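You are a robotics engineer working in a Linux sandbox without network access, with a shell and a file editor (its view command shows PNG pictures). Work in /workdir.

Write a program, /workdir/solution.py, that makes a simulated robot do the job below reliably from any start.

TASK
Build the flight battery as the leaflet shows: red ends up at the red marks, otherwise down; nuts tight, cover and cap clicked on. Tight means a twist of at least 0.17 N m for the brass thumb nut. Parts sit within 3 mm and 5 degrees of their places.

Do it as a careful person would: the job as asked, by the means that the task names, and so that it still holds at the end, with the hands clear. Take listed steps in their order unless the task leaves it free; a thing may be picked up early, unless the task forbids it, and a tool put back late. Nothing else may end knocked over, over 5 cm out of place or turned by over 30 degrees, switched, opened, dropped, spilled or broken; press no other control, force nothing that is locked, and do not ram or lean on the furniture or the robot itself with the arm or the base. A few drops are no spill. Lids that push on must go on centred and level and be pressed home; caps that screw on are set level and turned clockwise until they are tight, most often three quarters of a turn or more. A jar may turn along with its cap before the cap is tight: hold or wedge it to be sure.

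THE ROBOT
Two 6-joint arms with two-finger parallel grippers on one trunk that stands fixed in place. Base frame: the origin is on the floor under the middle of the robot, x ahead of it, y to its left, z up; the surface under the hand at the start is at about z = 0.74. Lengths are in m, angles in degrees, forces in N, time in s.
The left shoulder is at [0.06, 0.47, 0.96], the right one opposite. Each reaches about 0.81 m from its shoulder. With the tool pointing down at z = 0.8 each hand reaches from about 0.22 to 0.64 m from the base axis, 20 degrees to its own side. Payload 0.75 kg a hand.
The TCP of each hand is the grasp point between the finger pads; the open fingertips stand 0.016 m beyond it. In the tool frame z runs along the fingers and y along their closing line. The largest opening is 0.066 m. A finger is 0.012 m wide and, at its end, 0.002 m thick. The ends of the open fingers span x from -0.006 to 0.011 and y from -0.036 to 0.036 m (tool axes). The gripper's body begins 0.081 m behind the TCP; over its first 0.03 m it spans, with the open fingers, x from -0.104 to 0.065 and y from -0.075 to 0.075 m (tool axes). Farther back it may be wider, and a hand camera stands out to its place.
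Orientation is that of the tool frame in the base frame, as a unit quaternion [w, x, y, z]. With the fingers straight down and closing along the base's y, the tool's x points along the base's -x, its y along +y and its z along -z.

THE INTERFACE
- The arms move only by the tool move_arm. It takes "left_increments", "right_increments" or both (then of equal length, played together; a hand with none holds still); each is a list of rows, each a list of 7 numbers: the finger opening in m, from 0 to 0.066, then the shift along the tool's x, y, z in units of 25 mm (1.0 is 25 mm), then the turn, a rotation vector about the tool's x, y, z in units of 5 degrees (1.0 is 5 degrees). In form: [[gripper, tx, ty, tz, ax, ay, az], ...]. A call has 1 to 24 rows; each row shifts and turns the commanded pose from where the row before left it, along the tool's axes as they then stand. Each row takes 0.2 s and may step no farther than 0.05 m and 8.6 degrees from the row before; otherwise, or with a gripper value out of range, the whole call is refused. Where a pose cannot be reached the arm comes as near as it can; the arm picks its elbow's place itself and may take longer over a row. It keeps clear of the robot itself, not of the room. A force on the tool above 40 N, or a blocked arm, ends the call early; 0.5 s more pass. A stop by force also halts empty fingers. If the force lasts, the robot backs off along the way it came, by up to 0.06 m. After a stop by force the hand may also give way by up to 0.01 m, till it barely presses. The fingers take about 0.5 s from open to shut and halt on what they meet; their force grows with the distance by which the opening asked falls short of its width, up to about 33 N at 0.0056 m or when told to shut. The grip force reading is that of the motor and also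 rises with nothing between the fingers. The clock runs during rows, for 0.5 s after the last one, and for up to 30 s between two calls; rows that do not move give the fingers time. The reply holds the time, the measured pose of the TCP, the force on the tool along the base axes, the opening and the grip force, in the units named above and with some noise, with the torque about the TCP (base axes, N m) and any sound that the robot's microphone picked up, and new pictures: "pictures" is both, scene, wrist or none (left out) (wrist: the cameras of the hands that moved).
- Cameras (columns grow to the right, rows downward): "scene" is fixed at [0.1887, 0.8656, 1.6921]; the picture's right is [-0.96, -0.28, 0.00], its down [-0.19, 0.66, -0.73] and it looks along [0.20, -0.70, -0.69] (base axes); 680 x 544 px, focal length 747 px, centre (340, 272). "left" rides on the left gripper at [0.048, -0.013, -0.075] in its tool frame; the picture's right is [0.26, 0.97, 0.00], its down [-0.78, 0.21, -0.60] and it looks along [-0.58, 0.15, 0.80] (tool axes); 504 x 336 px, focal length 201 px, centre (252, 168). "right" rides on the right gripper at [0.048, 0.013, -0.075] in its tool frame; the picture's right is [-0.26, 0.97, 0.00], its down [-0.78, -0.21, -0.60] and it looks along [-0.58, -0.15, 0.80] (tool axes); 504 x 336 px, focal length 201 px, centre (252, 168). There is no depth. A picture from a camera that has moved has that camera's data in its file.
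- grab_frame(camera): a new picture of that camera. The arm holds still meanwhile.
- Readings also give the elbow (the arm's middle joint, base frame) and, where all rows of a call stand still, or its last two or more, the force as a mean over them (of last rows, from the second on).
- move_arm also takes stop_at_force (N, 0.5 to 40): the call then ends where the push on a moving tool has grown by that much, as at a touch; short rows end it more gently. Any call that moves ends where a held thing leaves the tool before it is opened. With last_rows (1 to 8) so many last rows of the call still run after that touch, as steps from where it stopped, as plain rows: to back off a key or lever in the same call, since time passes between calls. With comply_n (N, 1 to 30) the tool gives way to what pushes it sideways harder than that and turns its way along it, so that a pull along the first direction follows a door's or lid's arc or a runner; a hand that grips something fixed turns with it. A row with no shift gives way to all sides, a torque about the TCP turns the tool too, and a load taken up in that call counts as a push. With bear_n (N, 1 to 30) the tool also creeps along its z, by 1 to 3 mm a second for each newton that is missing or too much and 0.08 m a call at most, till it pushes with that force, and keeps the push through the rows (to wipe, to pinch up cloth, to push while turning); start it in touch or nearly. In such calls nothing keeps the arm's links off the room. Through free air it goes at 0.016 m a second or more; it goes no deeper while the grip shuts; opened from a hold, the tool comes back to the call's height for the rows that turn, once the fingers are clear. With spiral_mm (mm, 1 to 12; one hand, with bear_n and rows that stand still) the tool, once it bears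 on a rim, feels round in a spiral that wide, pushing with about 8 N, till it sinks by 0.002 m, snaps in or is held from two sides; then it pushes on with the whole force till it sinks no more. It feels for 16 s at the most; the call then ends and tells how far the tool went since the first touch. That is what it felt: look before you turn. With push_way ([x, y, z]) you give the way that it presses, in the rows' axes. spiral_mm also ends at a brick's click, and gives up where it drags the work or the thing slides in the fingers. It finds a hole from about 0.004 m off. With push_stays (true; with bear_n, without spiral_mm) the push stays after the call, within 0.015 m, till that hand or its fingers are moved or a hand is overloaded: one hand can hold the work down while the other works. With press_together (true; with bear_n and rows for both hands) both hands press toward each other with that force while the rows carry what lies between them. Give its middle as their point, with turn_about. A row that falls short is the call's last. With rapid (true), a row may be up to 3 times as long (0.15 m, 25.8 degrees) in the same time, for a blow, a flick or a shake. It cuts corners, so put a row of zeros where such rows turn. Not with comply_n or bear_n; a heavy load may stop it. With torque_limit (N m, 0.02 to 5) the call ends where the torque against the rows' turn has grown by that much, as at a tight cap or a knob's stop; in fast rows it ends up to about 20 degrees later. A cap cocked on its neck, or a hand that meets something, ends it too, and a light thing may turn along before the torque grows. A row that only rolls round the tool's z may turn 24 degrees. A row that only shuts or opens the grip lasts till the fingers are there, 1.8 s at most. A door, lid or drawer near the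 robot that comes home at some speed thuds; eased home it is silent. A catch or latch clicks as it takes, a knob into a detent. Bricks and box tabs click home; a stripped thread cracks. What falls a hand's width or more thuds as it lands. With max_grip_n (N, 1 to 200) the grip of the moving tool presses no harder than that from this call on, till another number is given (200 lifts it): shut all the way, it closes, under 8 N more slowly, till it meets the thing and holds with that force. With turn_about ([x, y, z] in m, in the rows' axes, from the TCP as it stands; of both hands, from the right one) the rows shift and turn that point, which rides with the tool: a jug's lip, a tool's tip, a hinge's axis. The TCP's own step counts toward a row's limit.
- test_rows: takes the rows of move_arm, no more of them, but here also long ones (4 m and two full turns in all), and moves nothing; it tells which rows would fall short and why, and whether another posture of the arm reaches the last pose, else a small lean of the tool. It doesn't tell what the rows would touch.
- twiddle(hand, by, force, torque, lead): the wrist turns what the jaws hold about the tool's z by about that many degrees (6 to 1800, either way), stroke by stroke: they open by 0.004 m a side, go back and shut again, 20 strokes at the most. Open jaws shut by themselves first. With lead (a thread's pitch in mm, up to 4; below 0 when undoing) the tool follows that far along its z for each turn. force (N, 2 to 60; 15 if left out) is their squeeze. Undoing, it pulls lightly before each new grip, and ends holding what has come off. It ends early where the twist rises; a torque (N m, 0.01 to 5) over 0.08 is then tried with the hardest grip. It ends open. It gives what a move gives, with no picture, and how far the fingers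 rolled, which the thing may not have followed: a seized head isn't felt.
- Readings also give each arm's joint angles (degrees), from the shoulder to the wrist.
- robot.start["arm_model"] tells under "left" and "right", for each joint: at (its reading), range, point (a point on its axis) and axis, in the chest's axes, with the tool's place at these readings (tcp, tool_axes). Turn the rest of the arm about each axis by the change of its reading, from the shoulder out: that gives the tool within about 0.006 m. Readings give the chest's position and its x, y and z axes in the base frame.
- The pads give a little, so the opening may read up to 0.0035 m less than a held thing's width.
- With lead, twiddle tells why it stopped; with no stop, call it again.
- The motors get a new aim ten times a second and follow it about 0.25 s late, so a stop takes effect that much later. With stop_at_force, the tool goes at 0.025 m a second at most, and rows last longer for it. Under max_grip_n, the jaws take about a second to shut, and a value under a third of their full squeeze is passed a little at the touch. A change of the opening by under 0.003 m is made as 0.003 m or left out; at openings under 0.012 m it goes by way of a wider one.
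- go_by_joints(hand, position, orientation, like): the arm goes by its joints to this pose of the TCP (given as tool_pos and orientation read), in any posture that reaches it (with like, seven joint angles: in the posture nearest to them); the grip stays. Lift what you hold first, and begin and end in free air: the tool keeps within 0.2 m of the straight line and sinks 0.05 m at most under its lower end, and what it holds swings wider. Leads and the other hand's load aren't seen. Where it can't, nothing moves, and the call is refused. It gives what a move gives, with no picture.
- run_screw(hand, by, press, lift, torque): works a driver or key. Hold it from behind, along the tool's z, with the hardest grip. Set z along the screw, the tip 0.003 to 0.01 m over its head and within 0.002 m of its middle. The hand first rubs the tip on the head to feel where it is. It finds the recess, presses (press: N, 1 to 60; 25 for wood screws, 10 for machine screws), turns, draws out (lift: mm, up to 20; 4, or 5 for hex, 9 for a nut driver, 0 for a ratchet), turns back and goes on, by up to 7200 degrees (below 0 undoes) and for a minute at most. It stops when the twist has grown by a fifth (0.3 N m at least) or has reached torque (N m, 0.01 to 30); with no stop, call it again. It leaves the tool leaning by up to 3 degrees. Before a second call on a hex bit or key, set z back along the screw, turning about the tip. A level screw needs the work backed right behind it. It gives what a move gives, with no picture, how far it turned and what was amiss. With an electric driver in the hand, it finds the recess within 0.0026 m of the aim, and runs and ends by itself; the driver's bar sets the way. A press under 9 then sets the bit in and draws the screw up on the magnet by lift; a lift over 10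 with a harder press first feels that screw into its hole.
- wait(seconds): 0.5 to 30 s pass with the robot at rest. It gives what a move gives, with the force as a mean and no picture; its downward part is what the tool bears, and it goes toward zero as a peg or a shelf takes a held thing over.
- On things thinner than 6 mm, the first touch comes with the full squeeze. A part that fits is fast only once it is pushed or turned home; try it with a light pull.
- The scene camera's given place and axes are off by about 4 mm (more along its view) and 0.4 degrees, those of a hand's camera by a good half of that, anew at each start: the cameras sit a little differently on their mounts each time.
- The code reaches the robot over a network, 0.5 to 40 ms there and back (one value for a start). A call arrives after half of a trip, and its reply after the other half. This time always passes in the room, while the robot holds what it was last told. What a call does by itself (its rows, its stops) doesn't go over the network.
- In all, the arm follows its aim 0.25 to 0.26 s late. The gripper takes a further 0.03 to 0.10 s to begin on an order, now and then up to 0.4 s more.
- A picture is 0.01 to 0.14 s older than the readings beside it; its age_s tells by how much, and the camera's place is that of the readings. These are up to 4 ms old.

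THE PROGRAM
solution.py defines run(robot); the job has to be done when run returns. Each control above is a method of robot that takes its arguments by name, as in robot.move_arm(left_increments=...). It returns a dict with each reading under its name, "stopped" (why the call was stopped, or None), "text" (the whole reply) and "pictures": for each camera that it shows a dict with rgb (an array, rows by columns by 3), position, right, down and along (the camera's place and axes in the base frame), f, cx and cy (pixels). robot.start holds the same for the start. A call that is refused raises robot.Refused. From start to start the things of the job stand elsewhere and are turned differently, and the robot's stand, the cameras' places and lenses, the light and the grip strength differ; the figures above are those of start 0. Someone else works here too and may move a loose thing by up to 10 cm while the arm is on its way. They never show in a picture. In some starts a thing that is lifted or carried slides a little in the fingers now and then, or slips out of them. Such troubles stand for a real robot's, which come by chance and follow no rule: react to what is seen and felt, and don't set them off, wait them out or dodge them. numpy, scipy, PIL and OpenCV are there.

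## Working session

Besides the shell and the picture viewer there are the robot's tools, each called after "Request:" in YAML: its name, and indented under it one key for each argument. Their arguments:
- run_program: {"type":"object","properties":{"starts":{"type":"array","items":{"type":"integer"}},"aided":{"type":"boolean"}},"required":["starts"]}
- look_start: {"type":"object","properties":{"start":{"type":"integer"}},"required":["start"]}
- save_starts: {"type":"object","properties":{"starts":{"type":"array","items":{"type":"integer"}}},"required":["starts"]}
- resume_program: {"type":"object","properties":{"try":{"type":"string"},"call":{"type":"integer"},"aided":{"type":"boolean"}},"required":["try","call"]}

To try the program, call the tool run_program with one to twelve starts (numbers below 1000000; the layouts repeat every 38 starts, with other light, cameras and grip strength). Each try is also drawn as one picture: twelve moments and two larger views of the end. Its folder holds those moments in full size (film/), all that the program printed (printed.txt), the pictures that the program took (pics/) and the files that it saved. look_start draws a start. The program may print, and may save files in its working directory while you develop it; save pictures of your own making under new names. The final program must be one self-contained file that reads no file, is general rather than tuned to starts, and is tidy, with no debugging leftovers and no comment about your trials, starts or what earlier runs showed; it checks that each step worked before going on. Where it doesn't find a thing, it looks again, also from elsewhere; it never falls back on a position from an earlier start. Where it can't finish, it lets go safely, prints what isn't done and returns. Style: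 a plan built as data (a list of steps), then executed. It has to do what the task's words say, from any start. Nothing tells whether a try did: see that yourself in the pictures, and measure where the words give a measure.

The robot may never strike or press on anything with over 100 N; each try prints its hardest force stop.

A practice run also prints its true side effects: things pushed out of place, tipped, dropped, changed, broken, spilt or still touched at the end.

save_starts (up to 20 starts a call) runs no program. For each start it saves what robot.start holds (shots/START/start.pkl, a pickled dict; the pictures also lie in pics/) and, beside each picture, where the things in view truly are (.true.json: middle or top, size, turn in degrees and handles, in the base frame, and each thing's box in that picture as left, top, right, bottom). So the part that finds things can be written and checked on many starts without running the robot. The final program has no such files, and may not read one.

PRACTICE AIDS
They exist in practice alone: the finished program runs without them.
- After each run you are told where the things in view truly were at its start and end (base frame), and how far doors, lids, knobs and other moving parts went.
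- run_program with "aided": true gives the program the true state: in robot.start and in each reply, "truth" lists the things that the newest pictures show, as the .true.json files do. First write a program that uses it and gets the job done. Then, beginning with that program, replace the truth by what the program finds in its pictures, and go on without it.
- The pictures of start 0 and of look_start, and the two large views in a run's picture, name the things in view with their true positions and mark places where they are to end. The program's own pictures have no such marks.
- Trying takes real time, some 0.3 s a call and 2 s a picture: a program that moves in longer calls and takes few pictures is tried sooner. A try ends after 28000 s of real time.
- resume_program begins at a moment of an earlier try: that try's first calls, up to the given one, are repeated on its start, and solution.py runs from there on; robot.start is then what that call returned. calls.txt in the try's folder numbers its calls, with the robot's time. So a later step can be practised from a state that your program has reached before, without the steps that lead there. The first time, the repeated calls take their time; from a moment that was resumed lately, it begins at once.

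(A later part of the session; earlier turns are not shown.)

Request:
run_program:
  starts: [4,5,7,8,11,12,14,15,16,17,18,19]
  aided: true

```text
start 4: the program ran to its end; ended at 1595 s after 930 calls; force stops 0; side effects: none; picture: runs/042_start4/film.png
truly, at the start (base frame, m): round cell middle [0.424, 0.241, 0.781], turned 61.0 degrees; round cell middle [0.468, 0.217, 0.781], turned 61.0 degrees; round cell middle [0.4, 0.197, 0.781], turned 61.0 degrees; round cell middle [0.444, 0.173, 0.781], turned 61.0 degrees; round cell middle [0.376, 0.153, 0.781], turned 61.0 degrees; round cell middle [0.42, 0.13, 0.781], turned 61.0 degrees; round cell middle [0.352, 0.11, 0.781], turned 61.0 degrees; round cell middle [0.396, 0.086, 0.781], turned 61.0 degrees; link frame middle [0.635, 0.26, 0.748], turned -91.0 degrees; copper link middle [0.425, -0.078, 0.746], turned -95.0 degrees; copper link middle [0.384, -0.121, 0.746], turned -61.0 degrees; copper link middle [0.455, -0.222, 0.746], turned -103.0 degrees; copper link middle [0.381, -0.33, 0.746], turned -59.0 degrees; balance board middle [0.548, -0.242, 0.756], turned -91.0 degrees; brass thumb nut middle [0.467, -0.383, 0.747], turned -100.0 degrees; brass thumb nut middle [0.616, -0.375, 0.747], turned -90.0 degrees
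truly, at the end (base frame, m): battery cover middle [0.575, -0.031, 0.822], turned -90.0 degrees; connector cap middle [0.575, -0.03, 0.87], turned -96.0 degrees; cell holder middle [0.41, 0.163, 0.751], turned -119.0 degrees; thumb nut middle [0.47, -0.478, 0.749], turned -90.0 degrees; thumb nut middle [0.528, -0.478, 0.749], turned -90.0 degrees; thumb nut middle [0.47, -0.535, 0.749], turned -90.0 degrees; thumb nut middle [0.528, -0.535, 0.749], turned -90.0 degrees; stub aerial middle [0.59, -0.475, 0.761], turned -90.0 degrees; nose camera middle [0.586, -0.535, 0.752], turned -90.0 degrees; motor arm middle [0.47, -0.642, 0.754], turned -90.0 degrees; small battery middle [0.655, -0.505, 0.753], turned -90.0 degrees; battery base middle [0.575, -0.031, 0.799], turned -90.0 degrees; scrap tray middle [0.655, 0.525, 0.754], turned -90.0 degrees
copper link 2: the link is not seen in the hand
930 99

start 5: the program ran to its end; ended at 1641 s after 937 calls; force stops 0; side effects: none; picture: runs/042_start5/film.png
truly, at the start (base frame, m): round cell middle [0.514, 0.331, 0.781], turned 73.0 degrees; round cell middle [0.562, 0.317, 0.781], turned 73.0 degrees; round cell middle [0.499, 0.283, 0.781], turned 73.0 degrees; round cell middle [0.547, 0.269, 0.781], turned 73.0 degrees; round cell middle [0.485, 0.236, 0.781], turned 73.0 degrees; round cell middle [0.533, 0.221, 0.781], turned 73.0 degrees; round cell middle [0.471, 0.188, 0.781], turned 73.0 degrees; round cell middle [0.519, 0.173, 0.781], turned 73.0 degrees; link frame middle [0.665, 0.218, 0.748], turned -90.0 degrees; copper link middle [0.432, -0.147, 0.746], turned -69.0 degrees; copper link middle [0.445, -0.233, 0.746], turned -93.0 degrees; copper link middle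 [0.382, -0.285, 0.746], turned -115.0 degrees; copper link middle [0.352, -0.226, 0.746], turned -88.0 degrees; balance board middle [0.552, -0.264, 0.756], turned -93.0 degrees; brass thumb nut middle [0.429, -0.375, 0.747], turned -96.0 degrees; battery cover middle [0.656, -0.241, 0.78], turned -95.0 degrees
truly, at the end (base frame, m): battery cover middle [0.574, -0.031, 0.822], turned -90.0 degrees; connector cap middle [0.575, -0.03, 0.87], turned -101.0 degrees; thumb nut middle [0.47, -0.478, 0.749], turned -90.0 degrees; cell holder middle [0.516, 0.252, 0.751], turned -107.0 degrees; thumb nut middle [0.528, -0.478, 0.749], turned -90.0 degrees; thumb nut middle [0.47, -0.535, 0.749], turned -90.0 degrees; thumb nut middle [0.528, -0.535, 0.749], turned -90.0 degrees; stub aerial middle [0.59, -0.475, 0.761], turned -90.0 degrees; nose camera middle [0.586, -0.535, 0.752], turned -90.0 degrees; motor arm middle [0.47, -0.642, 0.754], turned -90.0 degrees; small battery middle [0.655, -0.505, 0.753], turned -90.0 degrees; battery base middle [0.574, -0.031, 0.799], turned -90.0 degrees; scrap tray middle [0.655, 0.525, 0.754], turned -90.0 degrees
937 102

start 7: the program ran to its end; ended at 1671 s after 950 calls; force stops 0; side effects: none; picture: runs/042_start7/film.png
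truly, at the start (base frame, m): round cell middle [0.354, 0.152, 0.781], turned 106.0 degrees; round cell middle [0.403, 0.165, 0.781], turned 106.0 degrees; round cell middle [0.368, 0.103, 0.781], turned 106.0 degrees; round cell middle [0.416, 0.117, 0.781], turned 106.0 degrees; round cell middle [0.381, 0.055, 0.781], turned 106.0 degrees; round cell middle [0.429, 0.069, 0.781], turned 106.0 degrees; round cell middle [0.395, 0.007, 0.781], turned 106.0 degrees; round cell middle [0.443, 0.02, 0.781], turned 106.0 degrees; link frame middle [0.639, 0.175, 0.748], turned -100.0 degrees; copper link middle [0.424, -0.154, 0.746], turned -119.0 degrees; copper link middle [0.372, -0.206, 0.746], turned -78.0 degrees; copper link middle [0.426, -0.282, 0.746], turned -99.0 degrees; copper link middle [0.431, -0.334, 0.746], turned -96.0 degrees; balance board middle [0.548, -0.242, 0.756], turned -87.0 degrees; brass thumb nut middle [0.509, -0.406, 0.747], turned -96.0 degrees; brass thumb nut middle [0.584, -0.38, 0.747], turned -106.0 degrees
truly, at the end (base frame, m): battery cover middle [0.574, -0.031, 0.822], turned -90.0 degrees; connector cap middle [0.575, -0.031, 0.869], turned -73.0 degrees; thumb nut middle [0.47, -0.478, 0.749], turned -90.0 degrees; thumb nut middle [0.47, -0.535, 0.749], turned -90.0 degrees; thumb nut middle [0.528, -0.478, 0.749], turned -90.0 degrees; cell holder middle [0.399, 0.086, 0.751], turned -74.0 degrees; thumb nut middle [0.528, -0.535, 0.749], turned -90.0 degrees; stub aerial middle [0.59, -0.475, 0.761], turned -90.0 degrees; nose camera middle [0.586, -0.535, 0.752], turned -90.0 degrees; motor arm middle [0.47, -0.642, 0.754], turned -90.0 degrees; small battery middle [0.655, -0.505, 0.753], turned -90.0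 degrees; motor arm middle [0.528, -0.642, 0.754], turned -90.0 degrees; battery base middle [0.574, -0.031, 0.799], turned -90.0 degrees
950 105

start 8: the program ran to its end; ended at 1668 s after 973 calls; force stops 0; side effects: none; picture: runs/042_start8/film.png
truly, at the start (base frame, m): round cell middle [0.432, 0.163, 0.781], turned 58.0 degrees; round cell middle [0.475, 0.136, 0.781], turned 58.0 degrees; round cell middle [0.405, 0.121, 0.781], turned 58.0 degrees; round cell middle [0.448, 0.094, 0.781], turned 58.0 degrees; round cell middle [0.379, 0.079, 0.781], turned 58.0 degrees; round cell middle [0.421, 0.052, 0.781], turned 58.0 degrees; round cell middle [0.352, 0.036, 0.781], turned 58.0 degrees; round cell middle [0.394, 0.01, 0.781], turned 58.0 degrees; link frame middle [0.587, 0.201, 0.748], turned -74.0 degrees; copper link middle [0.401, -0.062, 0.746], turned -81.0 degrees; copper link middle [0.458, -0.178, 0.746], turned -113.0 degrees; copper link middle [0.361, -0.181, 0.746], turned -81.0 degrees; copper link middle [0.404, -0.234, 0.746], turned -114.0 degrees; balance board middle [0.548, -0.249, 0.756], turned -87.0 degrees; brass thumb nut middle [0.449, -0.375, 0.747], turned -99.0 degrees; brass thumb nut middle [0.615, -0.409, 0.747], turned -72.0 degrees
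truly, at the end (base frame, m): battery cover middle [0.574, -0.031, 0.822], turned -90.0 degrees; connector cap middle [0.575, -0.03, 0.87], turned -81.0 degrees; thumb nut middle [0.47, -0.478, 0.749], turned -90.0 degrees; thumb nut middle [0.528, -0.478, 0.749], turned -90.0 degrees; thumb nut middle [0.47, -0.535, 0.749], turned -90.0 degrees; cell holder middle [0.413, 0.086, 0.751], turned -122.0 degrees; thumb nut middle [0.528, -0.535, 0.749], turned -90.0 degrees; stub aerial middle [0.59, -0.475, 0.761], turned -90.0 degrees; nose camera middle [0.586, -0.535, 0.752], turned -90.0 degrees; motor arm middle [0.47, -0.642, 0.754], turned -90.0 degrees; small battery middle [0.655, -0.505, 0.753], turned -90.0 degrees; battery base middle [0.574, -0.031, 0.799], turned -90.0 degrees; scrap tray middle [0.655, 0.525, 0.754], turned -90.0 degrees
973 103

start 11: the program ran to its end; ended at 1714 s after 953 calls; force stops 0; side effects: none; picture: runs/042_start11/film.png
truly, at the start (base frame, m): round cell middle [0.394, 0.271, 0.781], turned 88.0 degrees; round cell middle [0.444, 0.269, 0.781], turned 88.0 degrees; round cell middle [0.392, 0.221, 0.781], turned 88.0 degrees; round cell middle [0.442, 0.219, 0.781], turned 88.0 degrees; round cell middle [0.39, 0.171, 0.781], turned 88.0 degrees; round cell middle [0.44, 0.169, 0.781], turned 88.0 degrees; round cell middle [0.389, 0.121, 0.781], turned 88.0 degrees; round cell middle [0.439, 0.119, 0.781], turned 88.0 degrees; link frame middle [0.591, 0.26, 0.748], turned -121.0 degrees; copper link middle [0.433, -0.123, 0.746], turned -124.0 degrees; copper link middle [0.457, -0.229, 0.746], turned -56.0 degrees; copper link middle [0.367, -0.247, 0.746], turned -107.0 degrees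; copper link middle [0.41, -0.294, 0.746], turned -79.0 degrees; balance board middle [0.566, -0.264, 0.756], turned -90.0 degrees; brass thumb nut middle [0.427, -0.34, 0.747], turned -87.0 degrees; brass thumb nut middle [0.735, -0.342, 0.747], turned -102.0 degrees
truly, at the end (base frame, m): battery cover middle [0.575, -0.03, 0.822], turned -90.0 degrees; connector cap middle [0.576, -0.03, 0.869], turned -103.0 degrees; cell holder middle [0.416, 0.195, 0.751], turned -92.0 degrees; thumb nut middle [0.47, -0.478, 0.749], turned -90.0 degrees; thumb nut middle [0.528, -0.478, 0.749], turned -90.0 degrees; thumb nut middle [0.47, -0.535, 0.749], turned -90.0 degrees; thumb nut middle [0.528, -0.535, 0.749], turned -90.0 degrees; stub aerial middle [0.59, -0.475, 0.761], turned -90.0 degrees; nose camera middle [0.586, -0.535, 0.752], turned -90.0 degrees; motor arm middle [0.47, -0.642, 0.754], turned -90.0 degrees; small battery middle [0.655, -0.505, 0.753], turned -90.0 degrees; battery base middle [0.575, -0.03, 0.799], turned -90.0 degrees; scrap tray middle [0.655, 0.525, 0.754], turned -90.0 degrees; motor arm middle [0.528, -0.642, 0.754], turned -90.0 degrees
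953 107

start 12: the program ran to its end; ended at 1644 s after 944 calls; force stops 0; side effects: none; picture: runs/042_start12/film.png
truly, at the start (base frame, m): round cell middle [0.339, 0.239, 0.781], turned 129.0 degrees; round cell middle [0.378, 0.27, 0.781], turned 129.0 degrees; round cell middle [0.37, 0.2, 0.781], turned 129.0 degrees; round cell middle [0.409, 0.231, 0.781], turned 129.0 degrees; round cell middle [0.402, 0.161, 0.781], turned 129.0 degrees; round cell middle [0.441, 0.192, 0.781], turned 129.0 degrees; round cell middle [0.433, 0.122, 0.781], turned 129.0 degrees; round cell middle [0.472, 0.153, 0.781], turned 129.0 degrees; link frame middle [0.657, 0.223, 0.748], turned -75.0 degrees; copper link middle [0.445, -0.176, 0.746], turned -90.0 degrees; copper link middle [0.381, -0.172, 0.746], turned -74.0 degrees; copper link middle [0.413, -0.238, 0.746], turned -124.0 degrees; copper link middle [0.452, -0.367, 0.746], turned -55.0 degrees; balance board middle [0.542, -0.246, 0.756], turned -90.0 degrees; brass thumb nut middle [0.574, -0.397, 0.747], turned -89.0 degrees; brass thumb nut middle [0.631, -0.391, 0.747], turned -97.0 degrees
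truly, at the end (base frame, m): battery cover middle [0.574, -0.03, 0.822], turned -89.0 degrees; connector cap middle [0.575, -0.03, 0.87], turned -100.0 degrees; cell holder middle [0.405, 0.196, 0.751], turned -51.0 degrees; thumb nut middle [0.47, -0.478, 0.749], turned -90.0 degrees; thumb nut middle [0.47, -0.535, 0.749], turned -90.0 degrees; thumb nut middle [0.528, -0.478, 0.749], turned -90.0 degrees; thumb nut middle [0.528, -0.535, 0.749], turned -90.0 degrees; stub aerial middle [0.59, -0.475, 0.761], turned -90.0 degrees; nose camera middle [0.587, -0.535, 0.752], turned -90.0 degrees; motor arm middle [0.47, -0.641, 0.754], turned -90.0 degrees; small battery middle [0.655, -0.505, 0.753], turned -90.0 degrees; scrap tray middle [0.655, 0.525, 0.754], turned -90.0 degrees; battery base middle [0.574, -0.03, 0.799], turned -90.0 degrees; motor arm middle [0.528, -0.641, 0.754], turned -90.0 degrees
944 99

start 14: the program ran to its end; ended at 1649 s after 926 calls; force stops 0; side effects: none; picture: runs/042_start14/film.png
truly, at the start (base frame, m): round cell middle [0.357, 0.187, 0.781], turned 100.0 degrees; round cell middle [0.407, 0.195, 0.781], turned 100.0 degrees; round cell middle [0.366, 0.138, 0.781], turned 100.0 degrees; round cell middle [0.415, 0.146, 0.781], turned 100.0 degrees; round cell middle [0.374, 0.088, 0.781], turned 100.0 degrees; round cell middle [0.423, 0.097, 0.781], turned 100.0 degrees; round cell middle [0.382, 0.039, 0.781], turned 100.0 degrees; round cell middle [0.431, 0.047, 0.781], turned 100.0 degrees; link frame middle [0.533, 0.193, 0.748], turned -69.0 degrees; copper link middle [0.395, -0.059, 0.746], turned -108.0 degrees; copper link middle [0.404, -0.174, 0.746], turned -73.0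 degrees; copper link middle [0.448, -0.219, 0.746], turned -76.0 degrees; copper link middle [0.474, -0.344, 0.746], turned -78.0 degrees; balance board middle [0.56, -0.245, 0.756], turned -90.0 degrees; brass thumb nut middle [0.508, -0.411, 0.747], turned -92.0 degrees; brass thumb nut middle [0.562, -0.406, 0.747], turned -97.0 degrees
truly, at the end (base frame, m): battery cover middle [0.575, -0.031, 0.822], turned -90.0 degrees; connector cap middle [0.575, -0.031, 0.869], turned -39.0 degrees; thumb nut middle [0.47, -0.478, 0.749], turned -90.0 degrees; cell holder middle [0.394, 0.117, 0.751], turned -80.0 degrees; thumb nut middle [0.528, -0.478, 0.749], turned -90.0 degrees; thumb nut middle [0.47, -0.535, 0.749], turned -90.0 degrees; thumb nut middle [0.528, -0.535, 0.749], turned -90.0 degrees; stub aerial middle [0.59, -0.475, 0.761], turned -90.0 degrees; nose camera middle [0.586, -0.535, 0.752], turned -90.0 degrees; motor arm middle [0.47, -0.642, 0.754], turned -90.0 degrees; small battery middle [0.655, -0.505, 0.753], turned -90.0 degrees; battery base middle [0.575, -0.031, 0.799], turned -90.0 degrees; scrap tray middle [0.655, 0.525, 0.754], turned -90.0 degrees
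926 99

start 15: the program ran to its end; ended at 1076 s after 559 calls; force stops 0; side effects: none; picture: runs/042_start15/film.png
truly, at the start (base frame, m): round cell middle [0.367, 0.235, 0.781], turned 99.0 degrees; round cell middle [0.417, 0.243, 0.781], turned 99.0 degrees; round cell middle [0.375, 0.186, 0.781], turned 99.0 degrees; round cell middle [0.424, 0.193, 0.781], turned 99.0 degrees; round cell middle [0.383, 0.136, 0.781], turned 99.0 degrees; round cell middle [0.432, 0.144, 0.781], turned 99.0 degrees; round cell middle [0.39, 0.087, 0.781], turned 99.0 degrees; round cell middle [0.439, 0.094, 0.781], turned 99.0 degrees; link frame middle [0.584, 0.258, 0.748], turned -124.0 degrees; copper link middle [0.472, -0.097, 0.746], turned -68.0 degrees; copper link middle [0.42, -0.183, 0.746], turned -68.0 degrees; copper link middle [0.343, -0.179, 0.746], turned -60.0 degrees; copper link middle [0.389, -0.262, 0.746], turned -116.0 degrees; balance board middle [0.55, -0.251, 0.756], turned -95.0 degrees; brass thumb nut middle [0.567, -0.419, 0.747], turned -104.0 degrees; brass thumb nut middle [0.547, -0.366, 0.747], turned -91.0 degrees
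truly, at the end (base frame, m): round cell middle [0.562, 0.008, 0.786], turned 42.0 degrees; link frame middle [0.575, -0.03, 0.829], turned -90.0 degrees; copper link middle [0.472, -0.097, 0.746], turned -68.0 degrees; copper link middle [0.42, -0.183, 0.746], turned -68.0 degrees; copper link middle [0.343, -0.179, 0.746], turned -60.0 degrees; copper link middle [0.389, -0.262, 0.746], turned -116.0 degrees; balance board middle [0.55, -0.251, 0.756], turned -95.0 degrees; brass thumb nut middle [0.567, -0.419, 0.747], turned -104.0 degrees; brass thumb nut middle [0.547, -0.366, 0.747], turned -91.0 degrees; battery cover middle [0.637, -0.242, 0.78], turned -98.0 degrees; connector cap middle [0.752, -0.26, 0.747], turned -122.0 degrees; cell holder middle [0.403, 0.165, 0.751], turned -81.0 degrees; thumb nut middle [0.47, -0.478, 0.749], turned -90.0 degrees; thumb nut middle [0.528, -0.478, 0.749], turned -90.0 degrees; stub aerial middle [0.59, -0.475, 0.761], turned -90.0 degrees; thumb nut middle [0.47, -0.535, 0.749], turned -90.0 degrees
link frame: the frame does not sit in its place
link frame: the fingers missed the frame
link frame: no frame is found
link frame: no frame is found
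NOT DONE from link frame
559 105

start 16: the program ran to its end; ended at 1615 s after 946 calls; force stops 0; side effects: none; picture: runs/042_start16/film.png
truly, at the start (base frame, m): round cell middle [0.491, 0.267, 0.781], turned 104.0 degrees; round cell middle [0.54, 0.279, 0.781], turned 104.0 degrees; round cell middle [0.503, 0.218, 0.781], turned 104.0 degrees; round cell middle [0.552, 0.23, 0.781], turned 104.0 degrees; round cell middle [0.515, 0.17, 0.781], turned 104.0 degrees; round cell middle [0.564, 0.181, 0.781], turned 104.0 degrees; round cell middle [0.527, 0.121, 0.781], turned 104.0 degrees; round cell middle [0.575, 0.133, 0.781], turned 104.0 degrees; link frame middle [0.661, 0.205, 0.748], turned -87.0 degrees; copper link middle [0.498, -0.16, 0.746], turned -117.0 degrees; copper link middle [0.413, -0.142, 0.746], turned -77.0 degrees; copper link middle [0.469, -0.258, 0.746], turned -61.0 degrees; copper link middle [0.373, -0.328, 0.746], turned -119.0 degrees; balance board middle [0.586, -0.256, 0.756], turned -90.0 degrees; brass thumb nut middle [0.531, -0.322, 0.747], turned -102.0 degrees; brass thumb nut middle [0.589, -0.382, 0.747], turned -101.0 degrees
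truly, at the end (base frame, m): battery cover middle [0.575, -0.031, 0.822], turned -90.0 degrees; connector cap middle [0.575, -0.03, 0.87], turned -57.0 degrees; thumb nut middle [0.47, -0.478, 0.749], turned -90.0 degrees; cell holder middle [0.533, 0.2, 0.751], turned -76.0 degrees; thumb nut middle [0.528, -0.478, 0.749], turned -90.0 degrees; thumb nut middle [0.47, -0.535, 0.749], turned -90.0 degrees; thumb nut middle [0.528, -0.535, 0.749], turned -90.0 degrees; stub aerial middle [0.59, -0.475, 0.761], turned -90.0 degrees; nose camera middle [0.586, -0.535, 0.752], turned -90.0 degrees; motor arm middle [0.47, -0.642, 0.754], turned -90.0 degrees; small battery middle [0.655, -0.505, 0.753], turned -90.0 degrees; battery base middle [0.575, -0.031, 0.799], turned -90.0 degrees; scrap tray middle [0.655, 0.525, 0.754], turned -90.0 degrees
946 106

start 17: the program ran to its end; ended at 1365 s after 793 calls; force stops 0; side effects: none; picture: runs/042_start17/film.png
truly, at the start (base frame, m): round cell middle [0.426, 0.24, 0.781], turned 55.0 degrees; round cell middle [0.467, 0.211, 0.781], turned 55.0 degrees; round cell middle [0.397, 0.199, 0.781], turned 55.0 degrees; round cell middle [0.438, 0.17, 0.781], turned 55.0 degrees; round cell middle [0.368, 0.158, 0.781], turned 55.0 degrees; round cell middle [0.409, 0.129, 0.781], turned 55.0 degrees; round cell middle [0.339, 0.117, 0.781], turned 55.0 degrees; round cell middle [0.38, 0.088, 0.781], turned 55.0 degrees; link frame middle [0.641, 0.194, 0.748], turned -99.0 degrees; copper link middle [0.419, -0.091, 0.746], turned -65.0 degrees; copper link middle [0.363, -0.165, 0.746], turned -114.0 degrees; copper link middle [0.421, -0.29, 0.746], turned -86.0 degrees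; copper link middle [0.48, -0.312, 0.746], turned -51.0 degrees; balance board middle [0.558, -0.254, 0.756], turned -98.0 degrees; brass thumb nut middle [0.542, -0.367, 0.747], turned -118.0 degrees; brass thumb nut middle [0.562, -0.412, 0.747], turned -90.0 degrees
truly, at the end (base frame, m): round cell middle [0.587, -0.067, 0.786], turned 146.0 degrees; round cell middle [0.562, -0.068, 0.786], turned 149.0 degrees; round cell middle [0.562, 0.008, 0.786], turned 174.0 degrees; round cell middle [0.562, -0.017, 0.786], turned 162.0 degrees; round cell middle [0.562, -0.042, 0.786], turned -42.0 degrees; link frame middle [0.574, -0.03, 0.829], turned -90.0 degrees; copper link middle [0.574, -0.042, 0.83], turned -90.0 degrees; copper link middle [0.574, -0.069, 0.83], turned -90.0 degrees; copper link middle [0.574, -0.018, 0.83], turned -91.0 degrees; balance board middle [0.574, -0.029, 0.854], turned -90.0 degrees; brass thumb nut middle [0.574, 0.033, 0.853], turned -30.0 degrees; brass thumb nut middle [0.567, -0.085, 0.852], turned -143.0 degrees; battery cover middle [0.644, -0.243, 0.78], turned -97.0 degrees; connector cap middle [0.751, -0.379, 0.747], turned -72.0 degrees; thumb nut middle [0.47, -0.478, 0.749], turned -90.0 degrees; thumb nut middle [0.47, -0.535, 0.749], turned -90.0 degrees
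balance board: the fingers missed the board
right thumb nut: the nut does not sit in its place
right thumb nut: the nut is not where it was
right thumb nut: no nut is found
right thumb nut: no nut is found
NOT DONE from right thumb nut
793 134

start 18: the program ran to its end; ended at 1596 s after 906 calls; force stops 0; side effects: none; picture: runs/042_start18/film.png
truly, at the start (base frame, m): round cell middle [0.464, 0.289, 0.781], turned 66.0 degrees; round cell middle [0.51, 0.269, 0.781], turned 66.0 degrees; round cell middle [0.444, 0.243, 0.781], turned 66.0 degrees; round cell middle [0.489, 0.223, 0.781], turned 66.0 degrees; round cell middle [0.423, 0.198, 0.781], turned 66.0 degrees; round cell middle [0.469, 0.177, 0.781], turned 66.0 degrees; round cell middle [0.403, 0.152, 0.781], turned 66.0 degrees; round cell middle [0.449, 0.132, 0.781], turned 66.0 degrees; link frame middle [0.615, 0.218, 0.748], turned -89.0 degrees; copper link middle [0.349, -0.067, 0.746], turned -61.0 degrees; copper link middle [0.411, -0.192, 0.746], turned -75.0 degrees; copper link middle [0.473, -0.284, 0.746], turned -65.0 degrees; copper link middle [0.393, -0.282, 0.746], turned -101.0 degrees; balance board middle [0.546, -0.265, 0.756], turned -93.0 degrees; brass thumb nut middle [0.486, -0.404, 0.747], turned -93.0 degrees; brass thumb nut middle [0.571, -0.382, 0.747], turned -102.0 degrees
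truly, at the end (base frame, m): battery cover middle [0.575, -0.031, 0.822], turned -90.0 degrees; connector cap middle [0.576, -0.03, 0.87], turned -91.0 degrees; cell holder middle [0.456, 0.21, 0.751], turned -114.0 degrees; thumb nut middle [0.47, -0.478, 0.749], turned -90.0 degrees; thumb nut middle [0.528, -0.478, 0.749], turned -90.0 degrees; thumb nut middle [0.47, -0.535, 0.749], turned -90.0 degrees; thumb nut middle [0.528, -0.535, 0.749], turned -90.0 degrees; stub aerial middle [0.59, -0.475, 0.761], turned -90.0 degrees; nose camera middle [0.586, -0.535, 0.752], turned -90.0 degrees; motor arm middle [0.47, -0.642, 0.754], turned -90.0 degrees; small battery middle [0.655, -0.505, 0.753], turned -90.0 degrees; scrap tray middle [0.655, 0.525, 0.754], turned -90.0 degrees; battery base middle [0.575, -0.031, 0.799], turned -90.0 degrees
cover: the cover is not where it was
906 103

start 19: the program ran to its end; ended at 1695 s after 952 calls; force stops 0; side effects: none; picture: runs/042_start19/film.png
truly, at the start (base frame, m): round cell middle [0.428, 0.281, 0.781], turned 68.0 degrees; round cell middle [0.474, 0.262, 0.781], turned 68.0 degrees; round cell middle [0.409, 0.235, 0.781], turned 68.0 degrees; round cell middle [0.455, 0.216, 0.781], turned 68.0 degrees; round cell middle [0.39, 0.189, 0.781], turned 68.0 degrees; round cell middle [0.436, 0.17, 0.781], turned 68.0 degrees; round cell middle [0.371, 0.142, 0.781], turned 68.0 degrees; round cell middle [0.417, 0.124, 0.781], turned 68.0 degrees; link frame middle [0.591, 0.203, 0.748], turned -118.0 degrees; copper link middle [0.43, -0.068, 0.746], turned -115.0 degrees; copper link middle [0.468, -0.157, 0.746], turned -95.0 degrees; copper link middle [0.378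, -0.209, 0.746], turned -103.0 degrees; copper link middle [0.365, -0.292, 0.746], turned -71.0 degrees; balance board middle [0.557, -0.244, 0.756], turned -91.0 degrees; brass thumb nut middle [0.498, -0.387, 0.747], turned -64.0 degrees; brass thumb nut middle [0.717, -0.291, 0.747], turned -53.0 degrees
truly, at the end (base frame, m): battery cover middle [0.575, -0.03, 0.822], turned -90.0 degrees; connector cap middle [0.576, -0.031, 0.87], turned 54.0 degrees; cell holder middle [0.422, 0.202, 0.751], turned -112.0 degrees; thumb nut middle [0.47, -0.478, 0.749], turned -90.0 degrees; thumb nut middle [0.528, -0.478, 0.749], turned -90.0 degrees; thumb nut middle [0.47, -0.535, 0.749], turned -90.0 degrees; thumb nut middle [0.528, -0.535, 0.749], turned -90.0 degrees; stub aerial middle [0.59, -0.475, 0.761], turned -90.0 degrees; nose camera middle [0.587, -0.535, 0.752], turned -90.0 degrees; motor arm middle [0.47, -0.641, 0.754], turned -90.0 degrees; small battery middle [0.655, -0.505, 0.753], turned -90.0 degrees; battery base middle [0.575, -0.03, 0.799], turned -90.0 degrees; scrap tray middle [0.655, 0.525, 0.754], turned -90.0 degrees
952 117
```

```bash
cd /workdir && python3 check.py 042; wc -l src/*.py; cat runs/042_start15/notes.txt | tail -80
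```

```text
042_start4 16 parts
042_start5 16 parts
042_start7 16 parts
042_start8 7 cells
042_start11 16 parts
042_start12 16 parts
042_start14 7 cells
042_start15 16 parts link(0, -37.5) [-103.  -30.  -84.   22.] link(0, -37.5) [-155. -116.  -84.   22.] link(0, -37.5) [-232. -112.  -84.   30.] link(0, -37.5) [-186. -195.  -84.   26.] board(0, 0) [ -25. -221.  -98.    5.] nut(0, -63.0) [  -8. -326. -100.    0.] nut(0, -63.0) [ -28. -273. -100.    0.]
042_start16 16 parts
042_start17 7 cells
042_start18 7 cells
042_start19 7 cells
  227 src/a_geo.py
  103 src/b_parts.py
  254 src/c_view.py
  124 src/d_arm.py
  181 src/e_world.py
  224 src/f_motion.py
  218 src/g_look.py
  279 src/h_hand.py
  264 src/i_jobs.py
 1874 total
 [0. 0. 0.]] [0. 0. 0.]
372 seated frame [True, True] 0.69 0.68 [[-0.33  0.94 15.57]
 [-0.24  0.94 15.47]] [ 0.05 -0.16  0.04]
379 seated frame [False, False] 0.14 0.35 [[0. 0. 0.]
 [0. 0. 0.]] [0. 0. 0.]
379 seated frame [False, True] 0.57 0.65 [[-1.91  1.65 14.56]
 [ 0.67  1.68 14.75]] [-0.09  0.48  1.17]
383 seated frame [False, False] 0.10 0.30 [[0. 0. 0.]
 [0. 0. 0.]] [0. 0. 0.]
383 seated frame [True, True] 0.67 0.64 [[-0.09  0.56 15.24]
 [-0.24  0.56 15.19]] [ 0.03 -0.15 -0.07]
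383 TROUBLE link frame the frame does not sit in its place
383 choose frame -1
383 fetch frame left 0.92
383 to [580. 210. 740.] 0.05
386 seen 0.62 [575.76 -27.58 836.14]
388 settle 0 -10.42 388 [ 0.78 -1.68  0.   -0.71 -0.55  0.1 ]
389 settle 1 -6.28 389 [ 0.77 -0.74  0.   -0.48 -0.44  0.12]
390 dipped [ -2.73   0.78 -13.83]
391 settle 0 -1.34 391 [ 0.13  0.76 -1.34  0.02  0.15  0.19]
392 at grip False 0.08 [-0.16 -0.76  1.34 -0.   -0.   -0.  ]
393 shut 4.70 [ 0.18 -0.66  1.32 -0.01 -0.   -0.  ]
395 TROUBLE link frame the fingers missed the frame
400 look right [435. -60. 900.] 115 ['frame']
402 look right [ 570. -120.  900.] 86 ['frame']
408 look left [570. 120. 900.] 106 ['frame']
413 look right [435. -60. 900.] 117 ['frame']
418 look left [480. 120. 860.] 96 ['frame']
422 look right [ 480. -300.  900.] 128 ['frame']
425 look right [615. -60. 900.] 44 ['frame']
431 look left [570. 240. 900.] 129 ['frame']
433 look right [ 345. -180.  900.] 119 ['frame']
435 look right [ 660. -360.  900.] 76 ['frame']
437 look left [435. 240. 900.] 109 ['frame']
439 look left [615.  60. 860.] 50 ['frame']
444 look right [390. -60. 900.] 93 ['frame']
448 look left [615. 300. 860.] 87 ['frame']
450 look right [ 435. -300.  900.] 121 ['frame']
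452 look right [ 570. -120.  900.] 62 ['frame']
454 forget nut [ 549.6  -363.64  739.99]
454 look right [ 615. -360.  900.] 89 ['frame', 'nut']
457 look left [345. 180. 900.] 75 ['frame', 'nut']
460 look left [570. 180. 860.] 115 ['frame', 'nut']
463 look right [ 345. -240.  900.] 117 ['frame', 'nut']
466 look right [435. -60. 900.] 100 ['frame', 'nut']
470 look left [615. 300. 900.] 81 ['frame', 'nut']
473 look right [ 660. -360.  900.] 67 ['frame', 'nut']
475 look left [480. 240. 900.] 116 ['frame', 'nut']
477 look right [ 570. -120.  900.] 86 ['frame', 'nut']
479 look right [ 480. -360.  900.] 93 ['frame']
479 TROUBLE link frame no frame is found
482 look right [435. -60. 900.] 115 ['frame']
484 look right [ 570. -120.  900.] 86 ['frame']
488 look left [570. 120. 900.] 106 ['frame']
493 look right [435. -60. 900.] 117 ['frame']
498 look left [480. 120. 860.] 96 ['frame']
502 look right [ 480. -300.  900.] 128 ['frame']
504 look right [615. -60. 900.] 44 ['frame']
510 look left [570. 240. 900.] 129 ['frame']
512 look right [ 345. -180.  900.] 119 ['frame']
514 look right [ 660. -360.  900.] 76 ['frame']
516 look left [435. 240. 900.] 109 ['frame']
518 look left [615.  60. 860.] 50 ['frame']
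523 look right [390. -60. 900.] 93 ['frame']
527 look left [615. 300. 860.] 87 ['frame']
529 look right [ 435. -300.  900.] 121 ['frame']
531 look right [ 570. -120.  900.] 62 ['frame']
533 forget nut [ 549.71 -363.77  740.  ]
533 look right [ 615. -360.  900.] 89 ['frame', 'nut']
536 look left [345. 180. 900.] 75 ['frame', 'nut']
539 look left [570. 180. 860.] 114 ['frame', 'nut']
542 look right [ 345. -240.  900.] 117 ['frame', 'nut']
546 look right [435. -60. 900.] 100 ['frame', 'nut']
550 look left [615. 300. 900.] 81 ['frame', 'nut']
553 look right [ 660. -360.  900.] 66 ['frame', 'nut']
555 look left [480. 240. 900.] 116 ['frame', 'nut']
557 look right [ 570. -120.  900.] 86 ['frame', 'nut']
559 look right [ 480. -360.  900.] 93 ['frame']
559 TROUBLE link frame no frame is found
559 STATE end
```

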